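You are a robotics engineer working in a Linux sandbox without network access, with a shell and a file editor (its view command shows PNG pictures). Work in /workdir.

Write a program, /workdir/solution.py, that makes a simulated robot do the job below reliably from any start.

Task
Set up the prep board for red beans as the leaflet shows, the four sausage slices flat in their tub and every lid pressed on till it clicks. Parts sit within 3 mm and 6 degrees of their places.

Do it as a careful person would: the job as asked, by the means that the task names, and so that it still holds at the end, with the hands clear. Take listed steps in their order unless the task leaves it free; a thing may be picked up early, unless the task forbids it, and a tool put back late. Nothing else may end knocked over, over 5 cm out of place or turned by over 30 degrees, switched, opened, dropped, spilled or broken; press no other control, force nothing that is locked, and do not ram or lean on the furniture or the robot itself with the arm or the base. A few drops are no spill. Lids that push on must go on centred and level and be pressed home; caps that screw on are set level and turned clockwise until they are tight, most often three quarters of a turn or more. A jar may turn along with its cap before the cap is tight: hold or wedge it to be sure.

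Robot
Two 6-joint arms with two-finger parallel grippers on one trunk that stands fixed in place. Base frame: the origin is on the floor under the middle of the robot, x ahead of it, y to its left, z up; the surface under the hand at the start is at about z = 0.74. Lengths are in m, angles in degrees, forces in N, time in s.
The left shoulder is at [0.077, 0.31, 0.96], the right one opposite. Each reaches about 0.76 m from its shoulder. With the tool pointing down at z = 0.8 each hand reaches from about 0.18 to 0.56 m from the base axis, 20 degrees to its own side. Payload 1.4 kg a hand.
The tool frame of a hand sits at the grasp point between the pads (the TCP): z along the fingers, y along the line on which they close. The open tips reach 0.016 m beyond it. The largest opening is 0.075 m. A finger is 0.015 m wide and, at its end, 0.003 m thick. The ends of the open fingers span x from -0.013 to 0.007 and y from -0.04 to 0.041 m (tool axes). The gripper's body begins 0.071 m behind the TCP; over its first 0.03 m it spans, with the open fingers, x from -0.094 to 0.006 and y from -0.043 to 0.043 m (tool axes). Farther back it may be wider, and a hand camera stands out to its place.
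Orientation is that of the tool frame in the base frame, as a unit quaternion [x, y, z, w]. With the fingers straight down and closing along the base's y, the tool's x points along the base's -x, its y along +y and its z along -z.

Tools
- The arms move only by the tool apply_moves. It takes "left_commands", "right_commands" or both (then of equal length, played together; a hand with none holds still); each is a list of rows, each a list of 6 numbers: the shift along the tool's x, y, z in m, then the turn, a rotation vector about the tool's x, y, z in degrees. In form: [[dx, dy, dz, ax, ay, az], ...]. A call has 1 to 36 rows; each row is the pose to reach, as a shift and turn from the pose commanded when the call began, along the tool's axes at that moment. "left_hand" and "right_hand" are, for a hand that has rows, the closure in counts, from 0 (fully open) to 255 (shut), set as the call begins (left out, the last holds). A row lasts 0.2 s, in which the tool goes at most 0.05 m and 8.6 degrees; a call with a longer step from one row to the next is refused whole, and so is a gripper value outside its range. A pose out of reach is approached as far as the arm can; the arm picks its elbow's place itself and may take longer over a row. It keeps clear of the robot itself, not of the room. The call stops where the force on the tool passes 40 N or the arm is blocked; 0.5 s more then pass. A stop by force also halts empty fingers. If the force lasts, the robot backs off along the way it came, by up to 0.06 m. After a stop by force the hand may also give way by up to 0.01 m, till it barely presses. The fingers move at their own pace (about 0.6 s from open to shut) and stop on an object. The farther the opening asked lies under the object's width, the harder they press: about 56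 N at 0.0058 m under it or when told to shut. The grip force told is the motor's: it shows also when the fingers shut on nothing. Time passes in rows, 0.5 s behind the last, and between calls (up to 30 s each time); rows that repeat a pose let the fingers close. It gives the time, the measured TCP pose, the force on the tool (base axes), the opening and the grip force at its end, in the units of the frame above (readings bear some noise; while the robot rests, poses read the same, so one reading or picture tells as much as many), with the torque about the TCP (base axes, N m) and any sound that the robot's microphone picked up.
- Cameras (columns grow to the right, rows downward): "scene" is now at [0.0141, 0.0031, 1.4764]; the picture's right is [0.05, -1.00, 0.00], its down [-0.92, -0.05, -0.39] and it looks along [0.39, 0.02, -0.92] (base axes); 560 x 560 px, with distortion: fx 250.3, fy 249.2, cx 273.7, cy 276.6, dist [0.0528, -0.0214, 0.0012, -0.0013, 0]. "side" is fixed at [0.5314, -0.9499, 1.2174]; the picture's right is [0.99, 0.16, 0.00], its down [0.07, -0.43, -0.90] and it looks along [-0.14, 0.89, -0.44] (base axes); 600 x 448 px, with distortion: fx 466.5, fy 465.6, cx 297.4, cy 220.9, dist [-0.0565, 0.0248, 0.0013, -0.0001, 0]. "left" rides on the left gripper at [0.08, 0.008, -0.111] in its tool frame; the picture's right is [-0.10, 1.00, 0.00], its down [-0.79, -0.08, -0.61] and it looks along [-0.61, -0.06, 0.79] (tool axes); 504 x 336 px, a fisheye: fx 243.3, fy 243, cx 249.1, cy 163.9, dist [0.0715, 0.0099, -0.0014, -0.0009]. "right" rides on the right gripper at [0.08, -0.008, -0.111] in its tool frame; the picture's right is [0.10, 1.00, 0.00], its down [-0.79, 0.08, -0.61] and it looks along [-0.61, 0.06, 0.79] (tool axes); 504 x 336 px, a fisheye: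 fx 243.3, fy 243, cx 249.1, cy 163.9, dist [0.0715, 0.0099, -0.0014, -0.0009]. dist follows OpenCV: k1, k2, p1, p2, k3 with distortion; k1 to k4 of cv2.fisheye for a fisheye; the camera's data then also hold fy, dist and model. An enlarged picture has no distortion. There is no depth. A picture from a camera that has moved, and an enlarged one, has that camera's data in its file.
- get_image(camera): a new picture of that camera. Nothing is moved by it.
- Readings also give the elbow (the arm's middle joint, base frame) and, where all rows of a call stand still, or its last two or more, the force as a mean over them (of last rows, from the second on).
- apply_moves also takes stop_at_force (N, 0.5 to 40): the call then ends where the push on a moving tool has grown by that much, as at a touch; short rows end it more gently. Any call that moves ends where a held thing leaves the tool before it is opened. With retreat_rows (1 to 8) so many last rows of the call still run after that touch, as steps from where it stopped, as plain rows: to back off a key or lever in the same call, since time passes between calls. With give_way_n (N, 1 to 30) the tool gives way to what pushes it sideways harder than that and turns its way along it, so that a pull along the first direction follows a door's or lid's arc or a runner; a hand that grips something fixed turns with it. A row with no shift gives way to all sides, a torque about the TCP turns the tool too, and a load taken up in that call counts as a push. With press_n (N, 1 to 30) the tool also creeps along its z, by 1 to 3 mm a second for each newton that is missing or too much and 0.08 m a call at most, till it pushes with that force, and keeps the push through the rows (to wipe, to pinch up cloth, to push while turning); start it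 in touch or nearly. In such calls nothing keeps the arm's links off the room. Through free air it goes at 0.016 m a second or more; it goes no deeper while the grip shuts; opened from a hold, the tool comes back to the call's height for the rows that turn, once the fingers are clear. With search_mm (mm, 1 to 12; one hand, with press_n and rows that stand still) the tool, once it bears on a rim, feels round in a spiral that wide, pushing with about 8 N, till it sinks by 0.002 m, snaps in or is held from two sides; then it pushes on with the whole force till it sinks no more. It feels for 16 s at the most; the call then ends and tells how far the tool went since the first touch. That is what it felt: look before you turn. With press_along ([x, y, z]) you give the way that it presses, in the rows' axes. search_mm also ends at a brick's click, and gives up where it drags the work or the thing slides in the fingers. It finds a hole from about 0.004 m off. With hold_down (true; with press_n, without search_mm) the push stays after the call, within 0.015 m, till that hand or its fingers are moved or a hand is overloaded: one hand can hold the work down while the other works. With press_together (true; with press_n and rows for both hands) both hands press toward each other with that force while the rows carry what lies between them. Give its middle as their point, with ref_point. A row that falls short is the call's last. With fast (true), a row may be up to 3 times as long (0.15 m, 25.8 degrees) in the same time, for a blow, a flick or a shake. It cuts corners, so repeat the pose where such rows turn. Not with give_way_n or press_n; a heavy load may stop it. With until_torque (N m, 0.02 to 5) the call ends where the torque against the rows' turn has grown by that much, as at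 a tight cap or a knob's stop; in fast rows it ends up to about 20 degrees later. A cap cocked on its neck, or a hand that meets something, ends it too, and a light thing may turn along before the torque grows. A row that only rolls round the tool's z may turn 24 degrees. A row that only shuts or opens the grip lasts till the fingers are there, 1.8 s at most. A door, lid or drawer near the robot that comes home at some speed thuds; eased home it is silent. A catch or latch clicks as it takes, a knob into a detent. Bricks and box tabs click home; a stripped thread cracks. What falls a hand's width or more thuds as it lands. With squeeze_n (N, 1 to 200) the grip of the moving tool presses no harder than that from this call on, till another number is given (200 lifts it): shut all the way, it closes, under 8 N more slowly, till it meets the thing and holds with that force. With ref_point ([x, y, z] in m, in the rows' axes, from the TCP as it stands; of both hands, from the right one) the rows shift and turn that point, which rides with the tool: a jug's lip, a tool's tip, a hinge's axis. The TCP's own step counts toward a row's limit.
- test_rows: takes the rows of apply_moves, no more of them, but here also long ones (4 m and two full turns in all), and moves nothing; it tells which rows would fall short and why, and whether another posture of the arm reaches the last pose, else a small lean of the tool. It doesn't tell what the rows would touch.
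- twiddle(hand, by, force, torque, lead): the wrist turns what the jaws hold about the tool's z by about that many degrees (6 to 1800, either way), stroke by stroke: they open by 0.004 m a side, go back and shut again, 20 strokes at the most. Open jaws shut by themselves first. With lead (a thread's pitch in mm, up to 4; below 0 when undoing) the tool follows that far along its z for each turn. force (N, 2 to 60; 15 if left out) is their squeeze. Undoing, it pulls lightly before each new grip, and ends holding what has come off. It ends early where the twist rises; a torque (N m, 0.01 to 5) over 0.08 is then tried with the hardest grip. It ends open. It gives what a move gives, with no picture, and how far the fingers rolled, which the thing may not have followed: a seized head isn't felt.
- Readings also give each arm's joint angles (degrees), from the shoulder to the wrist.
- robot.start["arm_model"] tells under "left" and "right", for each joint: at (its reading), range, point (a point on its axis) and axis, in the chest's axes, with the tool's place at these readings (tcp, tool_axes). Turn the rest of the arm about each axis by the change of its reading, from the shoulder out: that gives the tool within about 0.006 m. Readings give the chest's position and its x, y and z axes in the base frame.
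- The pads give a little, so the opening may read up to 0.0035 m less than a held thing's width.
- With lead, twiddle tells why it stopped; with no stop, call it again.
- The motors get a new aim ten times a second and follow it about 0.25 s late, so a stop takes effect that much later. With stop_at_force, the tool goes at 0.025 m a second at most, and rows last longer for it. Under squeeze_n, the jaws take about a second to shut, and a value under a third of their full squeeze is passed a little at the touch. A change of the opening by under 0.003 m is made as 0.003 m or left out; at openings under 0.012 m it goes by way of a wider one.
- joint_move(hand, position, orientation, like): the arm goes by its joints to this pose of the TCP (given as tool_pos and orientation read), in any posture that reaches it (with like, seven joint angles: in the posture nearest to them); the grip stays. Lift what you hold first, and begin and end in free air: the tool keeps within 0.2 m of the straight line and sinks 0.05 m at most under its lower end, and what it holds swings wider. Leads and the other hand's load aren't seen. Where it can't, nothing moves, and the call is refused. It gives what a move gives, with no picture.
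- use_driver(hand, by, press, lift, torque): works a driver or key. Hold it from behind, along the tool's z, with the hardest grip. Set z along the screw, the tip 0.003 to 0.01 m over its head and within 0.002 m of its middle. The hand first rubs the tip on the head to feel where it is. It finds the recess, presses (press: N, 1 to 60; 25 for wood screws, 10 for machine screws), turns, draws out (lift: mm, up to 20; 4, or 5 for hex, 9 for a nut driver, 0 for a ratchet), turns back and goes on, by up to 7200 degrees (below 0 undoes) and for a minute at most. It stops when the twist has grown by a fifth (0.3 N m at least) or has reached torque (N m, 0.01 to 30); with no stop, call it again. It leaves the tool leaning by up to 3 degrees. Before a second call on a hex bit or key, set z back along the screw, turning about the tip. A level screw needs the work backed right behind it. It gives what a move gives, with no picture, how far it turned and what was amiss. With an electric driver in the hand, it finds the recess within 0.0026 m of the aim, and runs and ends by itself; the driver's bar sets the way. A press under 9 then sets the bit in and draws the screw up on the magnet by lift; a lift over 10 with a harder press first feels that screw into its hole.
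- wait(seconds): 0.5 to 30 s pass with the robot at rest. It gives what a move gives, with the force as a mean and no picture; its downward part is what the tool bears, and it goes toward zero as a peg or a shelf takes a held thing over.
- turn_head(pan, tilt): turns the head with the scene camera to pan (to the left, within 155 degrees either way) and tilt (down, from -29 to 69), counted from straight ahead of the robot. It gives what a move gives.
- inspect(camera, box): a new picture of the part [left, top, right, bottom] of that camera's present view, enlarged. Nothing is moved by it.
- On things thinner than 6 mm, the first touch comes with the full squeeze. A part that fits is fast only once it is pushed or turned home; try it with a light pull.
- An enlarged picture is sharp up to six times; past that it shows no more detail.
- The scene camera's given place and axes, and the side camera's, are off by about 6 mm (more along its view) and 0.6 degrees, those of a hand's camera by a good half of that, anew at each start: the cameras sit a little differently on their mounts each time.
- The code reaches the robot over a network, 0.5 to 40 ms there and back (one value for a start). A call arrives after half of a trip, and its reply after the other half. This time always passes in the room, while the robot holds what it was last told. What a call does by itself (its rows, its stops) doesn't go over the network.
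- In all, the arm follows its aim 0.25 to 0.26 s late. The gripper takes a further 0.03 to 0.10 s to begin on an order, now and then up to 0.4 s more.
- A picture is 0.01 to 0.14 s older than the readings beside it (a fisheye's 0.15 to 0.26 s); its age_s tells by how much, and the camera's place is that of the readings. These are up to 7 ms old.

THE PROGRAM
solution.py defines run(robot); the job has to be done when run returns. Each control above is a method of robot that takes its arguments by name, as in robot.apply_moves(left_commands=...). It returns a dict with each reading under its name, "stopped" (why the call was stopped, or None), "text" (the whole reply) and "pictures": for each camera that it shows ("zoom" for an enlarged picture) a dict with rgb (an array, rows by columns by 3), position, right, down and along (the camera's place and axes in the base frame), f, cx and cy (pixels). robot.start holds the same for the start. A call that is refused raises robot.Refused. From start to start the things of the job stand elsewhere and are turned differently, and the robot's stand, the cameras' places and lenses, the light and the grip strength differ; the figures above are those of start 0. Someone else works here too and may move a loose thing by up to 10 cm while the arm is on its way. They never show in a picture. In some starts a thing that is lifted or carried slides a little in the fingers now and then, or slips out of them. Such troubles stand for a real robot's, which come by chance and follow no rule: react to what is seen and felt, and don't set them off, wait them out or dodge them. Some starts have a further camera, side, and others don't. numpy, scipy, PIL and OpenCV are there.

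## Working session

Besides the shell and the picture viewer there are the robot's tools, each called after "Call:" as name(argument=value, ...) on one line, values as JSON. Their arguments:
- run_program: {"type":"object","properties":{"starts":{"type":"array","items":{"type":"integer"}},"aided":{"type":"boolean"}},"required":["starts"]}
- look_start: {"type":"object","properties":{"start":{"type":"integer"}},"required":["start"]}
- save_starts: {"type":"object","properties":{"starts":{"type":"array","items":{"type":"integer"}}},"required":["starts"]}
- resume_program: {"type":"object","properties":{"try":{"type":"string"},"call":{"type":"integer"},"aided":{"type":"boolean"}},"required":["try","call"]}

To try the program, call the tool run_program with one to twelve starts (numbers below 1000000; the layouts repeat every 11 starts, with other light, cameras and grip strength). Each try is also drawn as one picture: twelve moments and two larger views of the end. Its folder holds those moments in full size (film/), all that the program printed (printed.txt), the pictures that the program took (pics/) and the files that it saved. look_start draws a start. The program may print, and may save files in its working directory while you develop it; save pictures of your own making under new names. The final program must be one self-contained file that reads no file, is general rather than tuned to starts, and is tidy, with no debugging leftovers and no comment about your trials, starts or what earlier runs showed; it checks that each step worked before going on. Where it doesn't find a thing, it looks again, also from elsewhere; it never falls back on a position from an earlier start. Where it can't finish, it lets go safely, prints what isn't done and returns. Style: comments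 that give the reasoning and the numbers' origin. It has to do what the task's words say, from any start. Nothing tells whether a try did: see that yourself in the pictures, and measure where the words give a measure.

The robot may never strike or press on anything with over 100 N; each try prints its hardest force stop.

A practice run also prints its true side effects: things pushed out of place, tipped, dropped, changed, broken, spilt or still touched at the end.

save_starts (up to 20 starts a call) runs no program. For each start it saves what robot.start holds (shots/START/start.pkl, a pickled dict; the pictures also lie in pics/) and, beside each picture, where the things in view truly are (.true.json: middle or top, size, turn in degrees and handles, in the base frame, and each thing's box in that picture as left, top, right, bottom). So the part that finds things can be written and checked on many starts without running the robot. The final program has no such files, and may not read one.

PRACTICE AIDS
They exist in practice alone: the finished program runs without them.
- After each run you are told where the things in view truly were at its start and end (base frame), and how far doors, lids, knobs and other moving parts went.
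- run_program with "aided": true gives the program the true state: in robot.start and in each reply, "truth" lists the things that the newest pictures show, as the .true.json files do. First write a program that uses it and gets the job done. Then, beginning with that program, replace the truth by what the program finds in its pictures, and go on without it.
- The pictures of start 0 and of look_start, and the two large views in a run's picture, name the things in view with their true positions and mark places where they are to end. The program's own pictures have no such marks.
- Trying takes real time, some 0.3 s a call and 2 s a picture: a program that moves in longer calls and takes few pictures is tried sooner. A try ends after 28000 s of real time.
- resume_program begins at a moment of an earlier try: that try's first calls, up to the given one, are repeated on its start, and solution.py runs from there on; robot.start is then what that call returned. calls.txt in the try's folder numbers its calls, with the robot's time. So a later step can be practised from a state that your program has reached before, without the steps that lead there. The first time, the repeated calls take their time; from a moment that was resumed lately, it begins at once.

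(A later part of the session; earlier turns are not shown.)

```bash
cd /workdir; cat src/s1*.py src/s2*.py
```

```text
import collections
import contextlib
import copy
import functools
import itertools
import math

import cv2
import numpy as np
from scipy import ndimage
from scipy.spatial.transform import Rotation

# ---------------------------------------------------------------------------
# Geometry
# ---------------------------------------------------------------------------

DEG = math.pi / 180
UP = np.array([0.0, 0.0, 1.0])
TABLE_Z = 0.74


def rot_x(a):
    c, s = math.cos(a), math.sin(a)
    return np.array([[1, 0, 0], [0, c, -s], [0, s, c]])


def rot_y(a):
    c, s = math.cos(a), math.sin(a)
    return np.array([[c, 0, s], [0, 1, 0], [-s, 0, c]])


def rot_z(a):
    c, s = math.cos(a), math.sin(a)
    return np.array([[c, -s, 0], [s, c, 0], [0, 0, 1]])


def rot(vector):
    return cv2.Rodrigues(np.asarray(vector, float))[0]


def rotvec(matrix):
    return Rotation.from_matrix(matrix).as_rotvec()


def norm(v):
    return np.linalg.norm(v, axis=-1)


def unit(v):
    return v / (norm(v)[..., None] + 1e-12)


def wrap(angle):
    return (angle + math.pi) % (2 * math.pi) - math.pi


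def direction(v):
    """Where a vector points, seen from above."""
    return math.atan2(v[1], v[0])


def swing(a, b):
    """The shortest rotation that turns the unit vector a into b."""
    axis = np.cross(a, b)
    return rot(unit(axis) * math.atan2(norm(axis), a @ b))


class Pose:
    """A frame: its origin p and its axes, the columns of R."""

    def __init__(self, p=(0, 0, 0), R=None):
        self.p = np.array(p, float)
        self.R = np.eye(3) if R is None else np.array(R, float)

    def __matmul__(self, other):
        return Pose(self.p + self.R @ other.p, self.R @ other.R)

    def inverse(self):
        return Pose(-self.R.T @ self.p, self.R.T)

    def world(self, points):
        return np.asarray(points) @ self.R.T + self.p

    def local(self, points):
        return (np.asarray(points) - self.p) @ self.R

    def shifted(self, shift):
        return Pose(self.p + shift, self.R)

    def nudged(self, step):
        """Shifted by step[:3] and turned about its origin by step[3:], in the outer axes."""
        return Pose(self.p + step[:3], rot(step[3:]) @ self.R)

    def step_to(self, other):
        return np.r_[other.p - self.p, rotvec(other.R @ self.R.T)]

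    def toward(self, other, share):
        return self.nudged(self.step_to(other) * share)

    @property
    def lean(self):
        """The angle between its z axis and the vertical."""
        return math.acos(min(1.0, max(-1.0, self.R[2, 2])))


# ---------------------------------------------------------------------------
# Pictures
# ---------------------------------------------------------------------------

# A tone is a log colour on three axes: brightness, red against green, yellow
# against blue. Exposure and colour cast cancel in the difference of two tones.
TONE_AXES = np.array([[0.3, 0.3, 0.3], [0.71, -0.71, 0], [0.41, 0.41, -0.82]], np.float32)
# Each surface's tone less the table's, on top and on an upright side, as measured in pictures.
TONES = {name: np.array(pair) for name, pair in {
    'table': ((0, 0, 0), (0, 0, 0)),
    'wood': ((0.13, 0.16, 0.44), (-0.6, 0.17, 0.45)),
    'recess': ((-0.1, 0.2, 0.49), (-0.55, 0.25, 0.6)),
    'red': ((-0.5, 0.95, 0.65), (-0.9, 0.9, 0.6)),
    'green': ((-0.55, -0.55, 0.33), (-1.0, -0.47, 0.25)),
    'yellow': ((-0.07, 0.12, 1.2), (-0.48, 0.17, 1.0)),
    'white': ((0.42, 0.04, 0.07), (0.05, 0.03, 0.07)),
    'orange': ((-0.36, 0.55, 1.12), (-0.66, 0.5, 0.85)),
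    'black': ((-0.93, 0.02, 0.01), (-1.0, 0.07, 0.13)),
    'brown': ((-0.43, 0.28, 0.57), (-0.75, 0.18, 0.45)),
    'meat': ((0.17, 0.21, 0.19), (-0.85, 0.45, 0.4)),
}.items()}
DARKER = np.array([-0.6, 0, 0])  # inside a tub
FACING_UP = np.array([0.3, 0, 0])  # what a part's side gains, and its end loses, when it lies


def tone(rgb):
    return np.log(rgb + 12) @ TONE_AXES.T


class View:
    """One picture with its lens and the pose of its camera."""

    def __init__(self, picture, pose=None):
        self.rgb = np.ascontiguousarray(picture['rgb'])
        self.size = np.array(self.rgb.shape[1::-1])
        self.focal = np.array([picture['f'], picture.get('fy', picture['f'])])
        self.centre = np.array([picture['cx'], picture['cy']])
        self.model = picture.get('model')
        self.dist = picture.get('dist')
        axes = np.array([picture['right'], picture['down'], picture['along']]).T
        self.stated = Pose(picture['position'], Rotation.from_matrix(axes).as_matrix())
        self.pose = pose or self.stated
        self.smooth = cv2.GaussianBlur(self.rgb.astype(np.float32), (0, 0), 0.7)
        self.tones = tone(self.smooth)
        self.usable = np.ones(self.rgb.shape[:2], np.float32)
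        # What an edge counts for if its contrast is not the expected one.
        self.leniency = 0.0

    def project(self, points):
        c = self.pose.local(points)
        if self.model == 'fisheye':
            r = norm(c[..., :2]) + 1e-12
            t = np.arctan2(r, c[..., 2])
            bent = t * (1 + sum(k * t ** (2 * i + 2) for i, k in enumerate(self.dist)))
            xy = c[..., :2] * (np.where(t < 1.5, bent, 3.0) / r)[..., None]
        else:
            xy = c[..., :2] / np.maximum(c[..., 2:], 1e-3)
            if self.model == 'radial':
                k1, k2, p1, p2, k3 = self.dist
                x, y = xy[..., 0], xy[..., 1]
                r2 = np.minimum(x * x + y * y, 2.5)
                gain = 1 + k1 * r2 + k2 * r2 ** 2 + k3 * r2 ** 3
                xy = np.stack([x * gain + 2 * p1 * x * y + p2 * (r2 + 2 * x * x),
                               y * gain + p1 * (r2 + 2 * y * y) + 2 * p2 * x * y], -1)
        return xy * self.focal + self.centre

    def on_plane(self, pixels, z):
        """Where the rays through pixels of an undistorted picture meet the height z."""
        xy = (np.asarray(pixels, float) - self.centre) / self.focal
        rays = np.concatenate([xy, np.ones_like(xy[..., :1])], -1) @ self.pose.R.T
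        return self.pose.p + rays * ((z - self.pose.p[2]) / np.minimum(rays[..., 2:], -1e-3))

    def sample(self, image, pixels):
        """Values of an image of this picture's size at pixels; zero outside of it."""
        flat = np.clip(pixels, -1e4, 1e4).reshape(-1, 2).astype(np.float32)
        count = len(flat)
        # cv2.remap takes its points as rows of limited length.
        grid = np.zeros((count // 1024 + 1, 1024, 2), np.float32)
        grid.reshape(-1, 2)[:count] = flat
        values = cv2.remap(image, grid, None, cv2.INTER_LINEAR, borderValue=0)
        return values.reshape(-1, *image.shape[2:])[:count].reshape(
            *pixels.shape[:-1], *image.shape[2:])

    def hide(self, points, margin):
        """Leaves the convex hull of these points, and margin pixels round it, unused."""
        pixels = np.clip(self.project(points), -3000, 3000).astype(np.int32)
        hull = cv2.convexHull(pixels)
        cv2.fillConvexPoly(self.usable, hull, 0)
        cv2.polylines(self.usable, [hull], True, 0, max(1, int(2 * margin)))


# ---------------------------------------------------------------------------
# The things and their outlines
# ---------------------------------------------------------------------------

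class Edges:
    """Points on outlines, each with its tangent, its outward normal and the
    tones on its inner and outer side (NaN: whatever lies behind)."""

    def __init__(self, points, tangents, normals, inner, outer=None):
        shape = np.shape(points)
        self.points = np.array(points, float)
        self.tangents = np.broadcast_to(tangents, shape).astype(float)
        self.normals = np.broadcast_to(normals, shape).astype(float)
        self.inner = np.broadcast_to(inner, shape).astype(float)
        self.outer = np.broadcast_to(np.nan if outer is None else outer, shape).astype(float)

    def fields(self):
        return self.points, self.tangents, self.normals, self.inner, self.outer

    def __getitem__(self, keep):
        return Edges(*(f[keep] for f in self.fields()))

    def placed(self, pose):
        return Edges(pose.world(self.points), self.tangents @ pose.R.T,
                     self.normals @ pose.R.T, self.inner, self.outer)

    @staticmethod
    def join(parts):
        return Edges(*(np.concatenate(f) for f in zip(*(p.fields() for p in parts))))


def ring(count):
    """Unit radials and tangents round the z axis."""
    a = (np.arange(count) + 0.5) * 2 * math.pi / count
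    radial = np.c_[np.cos(a), np.sin(a), np.zeros(count)]
    return radial, np.cross(UP, radial)


def line(a, b, count, trim=0.06):
    share = np.linspace(trim, 1 - trim, count)[:, None]
    return np.asarray(a) * (1 - share) + np.asarray(b) * share


def slab(origin, direction, low, high):
    """The stretch of origin + t * direction that lies between low and high."""
    direction = np.where(np.abs(direction) < 1e-12, 1e-12, direction)
    a, b = (low - origin) / direction, (high - origin) / direction
    return np.minimum(a, b), np.maximum(a, b)


# Radius, height and the radius of the rounded edges, measured in enlarged pictures.
SHAPES = {
    'tub': (0.0267, 0.060, 0.001), 'jar': (0.0178, 0.056, 0.001),
    'lid': (0.0301, 0.014, 0.0012), 'slice': (0.0188, 0.012, 0.0012),
    'plate': (0.075, 0.010, 0.0),
}
TUB_BORE, TUB_FLOOR = 0.0243, 0.004
PLATE_FLOOR = 0.004
RAISED_Z = TABLE_Z + 0.0065  # between the plate's floor and a recess's
# How far a lid reaches down over its tub's rim, lying loose and pressed home.
LID_RESTING, LID_HOME = 0.0055, 0.008
# A jar's label covers 141 degrees of it, between 21 and 34.5 mm up; its cap begins at 42 mm.
LABEL_ARC, LABEL_RADIUS, CAP_FROM = 141, 0.0188, 0.042


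class Part:
    """A round thing. Its pose is that of the middle of its underside."""

    def __init__(self, kind, colour, pose):
        self.kind, self.colour, self.pose = kind, colour, pose
        self.radius, self.height, self.rounding = SHAPES[kind]
        self.doubt = None
        self.mishaps = collections.Counter()  # by the hand's side and tilt
        self.label = np.zeros(360)  # for each degree round a jar: seen labelled (1) or bare (-1)
        self.label_looks = []  # the headings with which the label has been looked for where it stands
        self.unsure = False  # whether a hand has yet to make out how it lies
        self.mirages = []  # where the head has seen it and a hand has not

    def __str__(self):
        return 'sausage slice' if self.kind == 'slice' else f'{self.colour} {self.kind}'

    @property
    def top_tone(self):
        return TONES[self.colour][0] - FACING_UP * math.sin(self.pose.lean)

    @property
    def side_tone(self):
        return TONES[self.colour][1] + FACING_UP * math.sin(self.pose.lean)

    @property
    def top(self):
        return self.pose.world([0, 0, self.height])

    @property
    def middle(self):
        return self.pose.world([0, 0, self.height / 2])

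    @property
    def rise(self):
        """How far its middle is over its lowest point."""
        return self.radius * math.sin(self.pose.lean) + self.height / 2 * abs(math.cos(self.pose.lean))

    @property
    def spot(self):
        """The point under its middle on whatever it rests on."""
        return self.middle - UP * self.rise

    @property
    def fallen(self):
        return self.pose.lean > 16 * DEG

    @property
    def astray(self):
        """Whether it is anything but upright on the table or the plate."""
        return self.fallen or self.spot[2] > RAISED_Z

    def posed(self, spot, axes):
        """Its pose when it rests on a spot with these axes."""
        return Pose(spot - Part(self.kind, self.colour, Pose(R=axes)).spot, axes)

    def resting(self, spot, axes):
        """Its pose when it stands or lies on a spot, with about these axes."""
        axis = axes[:, 2]
        level = unit(axis * ((0, 0, 1) if abs(axis[2]) > 0.7 else (1, 1, 0)))
        return self.posed(spot, swing(axis, level) @ axes)

    def flipped(self):
        """Its pose with the ends swapped."""
        return Pose(self.top, self.pose.R @ rot_x(math.pi))

    def label_middles(self):
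        """Where the middle of a jar's label may point, in its own axes, for all that has been seen."""
        score = ndimage.uniform_filter1d(self.label, LABEL_ARC, mode='wrap') * LABEL_ARC
        return ring(360)[0][score > score.max() - 1.5]

    def doubt_label(self, trust):
        """It has been moved, so that what was seen of its label counts for less."""
        self.label *= trust
        self.label_looks = []

    @property
    def label_known(self):
        middles = self.label_middles()
        return (middles @ middles.T).min() > math.cos(8 * DEG)

    def hull(self, grow=0.0):
        radial = ring(20)[0] * (self.radius + grow)
        return self.pose.world(np.r_[radial - grow * UP, radial + (self.height + grow) * UP])

    def crossing(self, starts, directions, grow=0.0):
        """Where the lines starts + t * directions enter and leave it."""
        o, d = self.pose.local(starts), directions @ self.pose.R
        a = (d[:, :2] ** 2).sum(1) + 1e-12
        b = (o[:, :2] * d[:, :2]).sum(1)
        disc = b * b - a * ((o[:, :2] ** 2).sum(1) - (self.radius + grow) ** 2)
        root = np.sqrt(np.maximum(disc, 0))
        low, high = slab(o[:, 2], d[:, 2], -grow, self.height + grow)
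        enter, leave = np.maximum((-b - root) / a, low), np.minimum((-b + root) / a, high)
        return enter, np.where(disc > 0, leave, enter - 1)

    def edges(self, eye):
        e = self.pose.local(eye)
        radial, tangent = ring(48)
        if self.kind == 'plate':
            return Edges(radial * self.radius + UP * self.height, tangent, radial, self.top_tone).placed(self.pose)
        facing = radial @ e > self.radius
        reach, parts = norm(e[:2]), []
        for z, outward in ((self.height, 1), (0.0, -1)):
            # A rounded edge is a torus: its outline lies beside its core,
            # square to the line of sight.
            core = radial * (self.radius - self.rounding) + UP * (z - outward * self.rounding)
            normal = unit(np.cross(tangent, e - core))
            normal *= np.sign(((radial + outward * UP) * normal).sum(1))[:, None]
            end_seen = outward * (e[2] - z) > 0
            top_seen = end_seen and outward > 0
            rim = Edges(core + normal * self.rounding, tangent, normal, self.top_tone if top_seen else self.side_tone)
            parts.append(rim[facing != end_seen])
            if top_seen and self.kind == 'jar' and e[2] - z < 0.3 * reach:
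                # At a grazing angle the cap shines grey, so that its near edge is the clearer one.
                parts.append(rim[facing])
        if reach > self.radius * 1.05:
            for sign in (1, -1):
                side = rot_z(direction(e) + sign * math.acos(self.radius / reach))[:, 0]
                foot = side * self.radius
                parts.append(Edges(line(foot, foot + UP * self.height, int(self.height / 0.004), 0.15),
                                   UP, side, self.side_tone))
        if e[2] > self.height + 0.01:
            if self.kind == 'tub':
                parts.append(Edges(radial * TUB_BORE + UP * self.height, tangent, radial,
                                   self.top_tone + DARKER, self.top_tone)[radial @ unit(e * (1, 1, 0)) > -0.5])
            if self.kind == 'slice':
                parts.append(Edges(radial * (self.radius - self.rounding) + UP * self.height,
                                   tangent, radial, self.top_tone, self.side_tone)[facing])
        return Edges.join(parts).placed(self.pose)


class Board:
    """The prep board. Its pose is that of the middle of its top face; x runs
    along its rows as the leaflet reads, y from the jars' row to the tubs'.
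    The measures come from a rectified picture of it."""

    kind = 'board'
    HALF = np.array([0.165, 0.082])
    THICKNESS = 0.022
    DEPTH = 0.014
    CHAMFER = 0.0015
    COLUMNS = (-0.12, -0.04, 0.04, 0.12)
    # Each row: its y, its recesses' radius, the y of its colour dots, the leaflet's colours.
    ROWS = {'tub': (0.042, 0.0278, -0.002, ('yellow', 'green', 'white', 'red')),
            'jar': (-0.036, 0.0188, -0.069, ('orange', 'black', 'yellow', 'brown'))}
    DOT_OFFSET, DOT_RADIUS = -0.0295, 0.006

    def __init__(self, pose):
        self.pose = pose
        self.top_tone, self.side_tone = TONES['wood']
        # All else is mapped from it, the arms included.
        self.doubt = on_table(0.0005, 0.1 * DEG)

    def __str__(self):
        return 'prep board'

    @property
    def front(self):
        """The direction from which the leaflet shows it."""
        return direction(-self.pose.R[:, 1])

    def seat(self, part):
        """The middle of the floor of the part's recess."""
        y, _, _, colours = self.ROWS[part.kind]
        return self.pose.world([self.COLUMNS[colours.index(part.colour)], y, -self.DEPTH])

    def crossing(self, starts, directions, grow=0.0):
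        low, high = slab(self.pose.local(starts), directions @ self.pose.R,
                         np.r_[-self.HALF, -self.THICKNESS] - grow, np.r_[self.HALF, 0] + grow)
        return low.max(1), high.min(1)

    def edges(self, eye):
        e = self.pose.local(eye)
        parts = []
        corners = [np.r_[self.HALF * s, 0] for s in ((1, 1), (-1, 1), (-1, -1), (1, -1))]
        for a, b in zip(corners, corners[1:] + corners[:1]):
            along = unit(b - a)
            out = np.cross(along, UP)
            points = line(a, b, int(norm(b - a) / 0.006), 0.02)
            side_shown = (e - a) @ out / e[2]
            if side_shown < -0.03:
                parts.append(Edges(points, along, out, self.top_tone))
            elif side_shown > 0.15:
                parts.append(Edges(points, along, out, self.top_tone, self.side_tone))
                parts.append(Edges(points[::2] - UP * self.THICKNESS, along, out, self.side_tone))
        radial, tangent = ring(32)
        dot_radial, dot_tangent = ring(10)
        for y, radius, dot_y, colours in self.ROWS.values():
            for x, colour in zip(self.COLUMNS, colours):
                centre = np.array([x, y, 0])
                bore = centre + radial * radius - UP * self.CHAMFER
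                slope = ((e - bore) * radial).sum(1) / e[2]
                parts.append(Edges(bore, tangent, radial, TONES['recess'][1],
                                   self.top_tone)[slope < -0.15])
                # On the near side the chamfer's lower edge is the outline up to
                # a view of 45 degrees, then its upper edge.
                near = np.where(slope[:, None] > 1, bore + (radial + UP) * self.CHAMFER, bore)
                parts.append(Edges(near, tangent, radial, TONES['recess'][0],
                                   self.top_tone)[slope > 0.15])
                dot = np.array([x + self.DOT_OFFSET, dot_y, 0]) + dot_radial * self.DOT_RADIUS
                parts.append(Edges(dot, dot_tangent, dot_radial, TONES[colour][0], self.top_tone))
        return Edges.join(parts).placed(self.pose)


def visible_edges(thing, others, eye):
    """The thing's outline without what the others hide, and with what lies behind it."""
    edges = thing.edges(eye)
    to_eye = unit(eye - edges.points)
    keep = np.ones(len(to_eye), bool)
    behind = np.zeros((len(keep), 3))
    nearest = np.full(len(keep), -np.inf)
    for other in others:
        if other is thing:
            continue
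        # A thing that stands on another is not hidden by it, hence the shrunk board.
        enter, leave = other.crossing(edges.points, to_eye, -0.001 if other.kind == 'board' else 0.001)
        hit = leave > enter
        hides = hit & (leave > 0.003)
        if other.kind == 'tub':
            exits = other.pose.local(edges.points + leave[:, None] * to_eye)
            in_mouth = (norm(exits[:, :2]) < TUB_BORE - 0.0005) & (exits[:, 2] > other.height / 2)
            if thing.kind == 'slice':
                hides &= (enter > 0) | ~in_mouth
        keep &= ~hides
        backdrop = hit & (leave > nearest)
        behind[backdrop] = other.top_tone
        if other.kind == 'tub':
            behind[backdrop & in_mouth] += 2 * DARKER
        nearest[backdrop] = leave[backdrop]
    edges.outer = np.where(np.isnan(edges.outer), behind, edges.outer)
    return edges[keep]


# ---------------------------------------------------------------------------
# Fitting outlines to a picture
# ---------------------------------------------------------------------------

class Trace:
    """The outlines of some things as a view should show them."""

    def __init__(self, view, things, others):
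        self.view = view
        parts = [visible_edges(t, others, view.pose.p) for t in things]
        edges = Edges.join(parts)
        owner = np.concatenate([np.full(len(p.points), i) for i, p in enumerate(parts)])
        pixels = view.project(edges.points)
        shown = ((pixels > -15) & (pixels < view.size + 15)).all(1)
        edges, self.owner, self.pixels = edges[shown], owner[shown], pixels[shown]
        self.points = edges.points
        moved = np.stack([view.project(self.points + 1e-4 * axis) for axis in np.eye(3)], -1)
        jacobian = (moved - self.pixels[..., None]) / 1e-4
        along = unit(np.einsum('nij,nj->ni', jacobian, edges.tangents))
        across = along[:, ::-1] * [1, -1]
        outward = np.einsum('ni,nij,nj->n', across, jacobian, edges.normals)
        self.across = across * np.where(outward < 0, -1, 1)[:, None]
        # How far an edge moves across itself in the picture as its point moves in space.
        self.gain = np.einsum('ni,nij->nj', self.across, jacobian)
        # Shadows change the brightness only, so where the hue differs, it counts for little.
        contrast = edges.inner - edges.outer
        self.weights = np.ones_like(contrast)
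        self.weights[:, 0] = np.interp(norm(contrast[:, 1:]), (0.2, 0.5), (1.0, 0.3))
        contrast = contrast * self.weights
        # Where both sides are much alike, shading decides which is the brighter.
        self.either_way = norm(contrast) < 0.2
        self.direction = np.where(self.either_way[:, None], (1.0, 0, 0), unit(contrast))
        self.contrast = np.clip(norm(contrast), 0.25, 0.6)

    def best_shift(self, reach):
        """The shift of all outlines, within reach pixels, that lays them best on the picture."""
        view = self.view
        step = max(1.0, reach / 12)
        tones = cv2.GaussianBlur(view.tones, (0, 0), 0.7 * step)
        grid = np.arange(-12, 13) * reach / 12
        shifts = np.stack(np.meshgrid(grid, grid), -1).reshape(-1, 2)
        pick = slice(None, None, len(self.pixels) // 400 + 1)
        at = self.pixels[pick] + shifts[:, None]
        gap = self.across[pick] * (1.2 * step + 1)
        change = (view.sample(tones, at - gap) - view.sample(tones, at + gap)) * self.weights[pick]
        usable = view.sample(view.usable, at - gap) * view.sample(view.usable, at + gap) > 0.99
        response = (change * self.direction[pick]).sum(-1)
        stray = norm(change - response[..., None] * self.direction[pick])
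        response = np.where(self.either_way[pick], 0.7 * np.abs(response), response)
        score = np.clip((response - 0.5 * stray) / self.contrast[pick], 0, 1)
        total = np.where(usable, score, 0.15).sum(1) * (1 - 0.1 * (norm(shifts) / reach) ** 2)
        return shifts[np.argmax(total)]

    def measure(self, reach):
        """For each point: how far out the picture's edge lies (pixels), how
        clear that edge is (0 to 1), and whether the point is in view at all."""
        view = self.view
        pitch, half = 0.5, 3
        count = int(reach / pitch) + 2 * half
        offsets = np.arange(-count, count + 1) * pitch
        at = self.pixels[:, None] + offsets[:, None] * self.across[:, None]
        usable = view.sample(view.usable, at) > 0.99
        usable = usable[:, :-2 * half] & usable[:, 2 * half:]
        tones, colours = view.sample(view.tones, at), view.sample(view.smooth, at)
        change = (tones[:, :-2 * half] - tones[:, 2 * half:]) * self.weights[:, None]
        offsets = offsets[half:-half]
        response = np.einsum('nkc,nc->nk', change, self.direction)
        stray = norm(change - response[..., None] * self.direction[:, None])
        response = np.where(self.either_way[:, None], np.abs(response), response)
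        response = np.maximum(response - 0.3 * stray, view.leniency * norm(change)) * usable / self.contrast[:, None]
        liking = np.sqrt(response) * np.exp(-0.5 * (offsets / (1.2 * reach)) ** 2)
        peak = (response[:, 1:-1] >= response[:, :-2]) & (response[:, 1:-1] >= response[:, 2:])
        liking[:, 1:-1] *= peak
        best = np.argmax(liking[:, half:-half], 1) + half
        rows = np.arange(len(best))
        # The edge is found in log colour, but placed in plain colour, where blur doesn't shift it.
        window = best[:, None] + np.arange(-half, half + 1)
        slope = (colours[:, :-2 * half] - colours[:, 2 * half:])[rows[:, None], window]
        strength = np.einsum('nkc,nc->nk', slope, unit(slope[:, half]))
        strength = np.maximum(strength - 0.65 * strength.max(1, keepdims=True), 0) + 1e-9
        found = (strength * offsets[window]).sum(1) / strength.sum(1)
        clear = np.clip((response[rows, best] - 0.1) / 0.35, 0, 1) * (liking[rows, best] > 0)
        clear *= usable[rows[:, None], window].all(1)
        return found, clear, usable[:, len(offsets) // 2]


def spread(shift, turn):
    """A pose's covariance from its standard deviations along and about the base axes."""
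    sigmas = np.r_[np.broadcast_to(shift, 3), np.broadcast_to(turn, 3)]
    return np.diag(np.maximum(sigmas, 1e-6) ** 2)


def on_table(shift, yaw=0.0):
    return spread((shift, shift, 0), (0, 0, yaw))


FIXED = spread(0, 0)


class Fit:
    """Moves the view's camera and the things till their outlines lie on the picture.

    doubts gives the covariance of each thing's pose, camera_doubt that of the
    camera's. They start up to reach (an angle) from where they belong. Afterwards
    support tells for each thing the share of its outline in view that lies on an
    edge, and seen the share of it that is in view."""

    def __init__(self, view, doubts, others, camera_doubt=FIXED, reach=1.5 * DEG):
        self.view, self.things, self.others = view, list(doubts), others
        self.movers = [view] + self.things
        self.priors = [m.pose for m in self.movers]
        self.stiffness = [np.linalg.inv(d) for d in [camera_doubt] + list(doubts.values())]
        pixels = reach * view.focal[0]
        if pixels > 7:
            trace = self.trace()
            if len(trace.pixels):
                found = trace.across @ trace.best_shift(pixels)
                self.solve(trace, found, np.ones(len(found)), 20.0)
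        for window in (max(6.0, 0.4 * pixels), max(4.0, 0.2 * pixels), 3.0, 2.0, 2.0):
            trace = self.trace()
            found, clear, in_view = trace.measure(window)
            left = self.solve(trace, found, clear, 0.3 * window)
        count = len(self.things)
        on_edge = np.bincount(trace.owner, (clear > 0.2) & (np.abs(left) < 1.2), count)
        shown = np.bincount(trace.owner, in_view, count)
        self.support = dict(zip(self.things, on_edge / np.maximum(shown, 8)))
        self.seen = {thing: points / len(thing.edges(view.pose.p).points) for thing, points in zip(self.things, shown)}
        self.points_on_edge = int(on_edge.sum())
        self.overall = on_edge.sum() / max(shown.sum(), 1)

    def trace(self):
        return Trace(self.view, self.things, self.others)

    def solve(self, trace, found, clear, tolerance):
        """One robust Gauss-Newton step; returns what is left of each edge's offset."""
        size = 6 * len(self.movers)
        jacobian = np.zeros((len(found), size))
        stiffness, pull = np.zeros((size, size)), np.zeros(size)
        for i, mover in enumerate(self.movers):
            rows, sign = (slice(None), -1) if i == 0 else (trace.owner == i - 1, 1)
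            block = slice(6 * i, 6 * i + 6)
            gain = sign * trace.gain[rows]
            jacobian[rows, block] = np.c_[gain, np.cross(trace.points[rows] - mover.pose.p, gain)]
            stiffness[block, block] = self.stiffness[i]
            pull[block] = self.stiffness[i] @ mover.pose.step_to(self.priors[i])
        left = found
        for scale in (2.0, 1.4, 1.0, 1.0):
            # Neighbouring points err together, so each counts as if a whole pixel uncertain.
            weighted = jacobian.T * (clear / (1 + (left / (scale * tolerance)) ** 2))
            information = weighted @ jacobian + stiffness
            step = np.linalg.solve(information, weighted @ found + pull)
            left = found - jacobian @ step
        for i, mover in enumerate(self.movers):
            mover.pose = mover.pose.nudged(step[6 * i:6 * i + 6])
        covariance = np.linalg.inv(information)
        self.doubt = {m: covariance[6 * i:6 * i + 6, 6 * i:6 * i + 6]
                      for i, m in enumerate(self.movers)}
        return left
```

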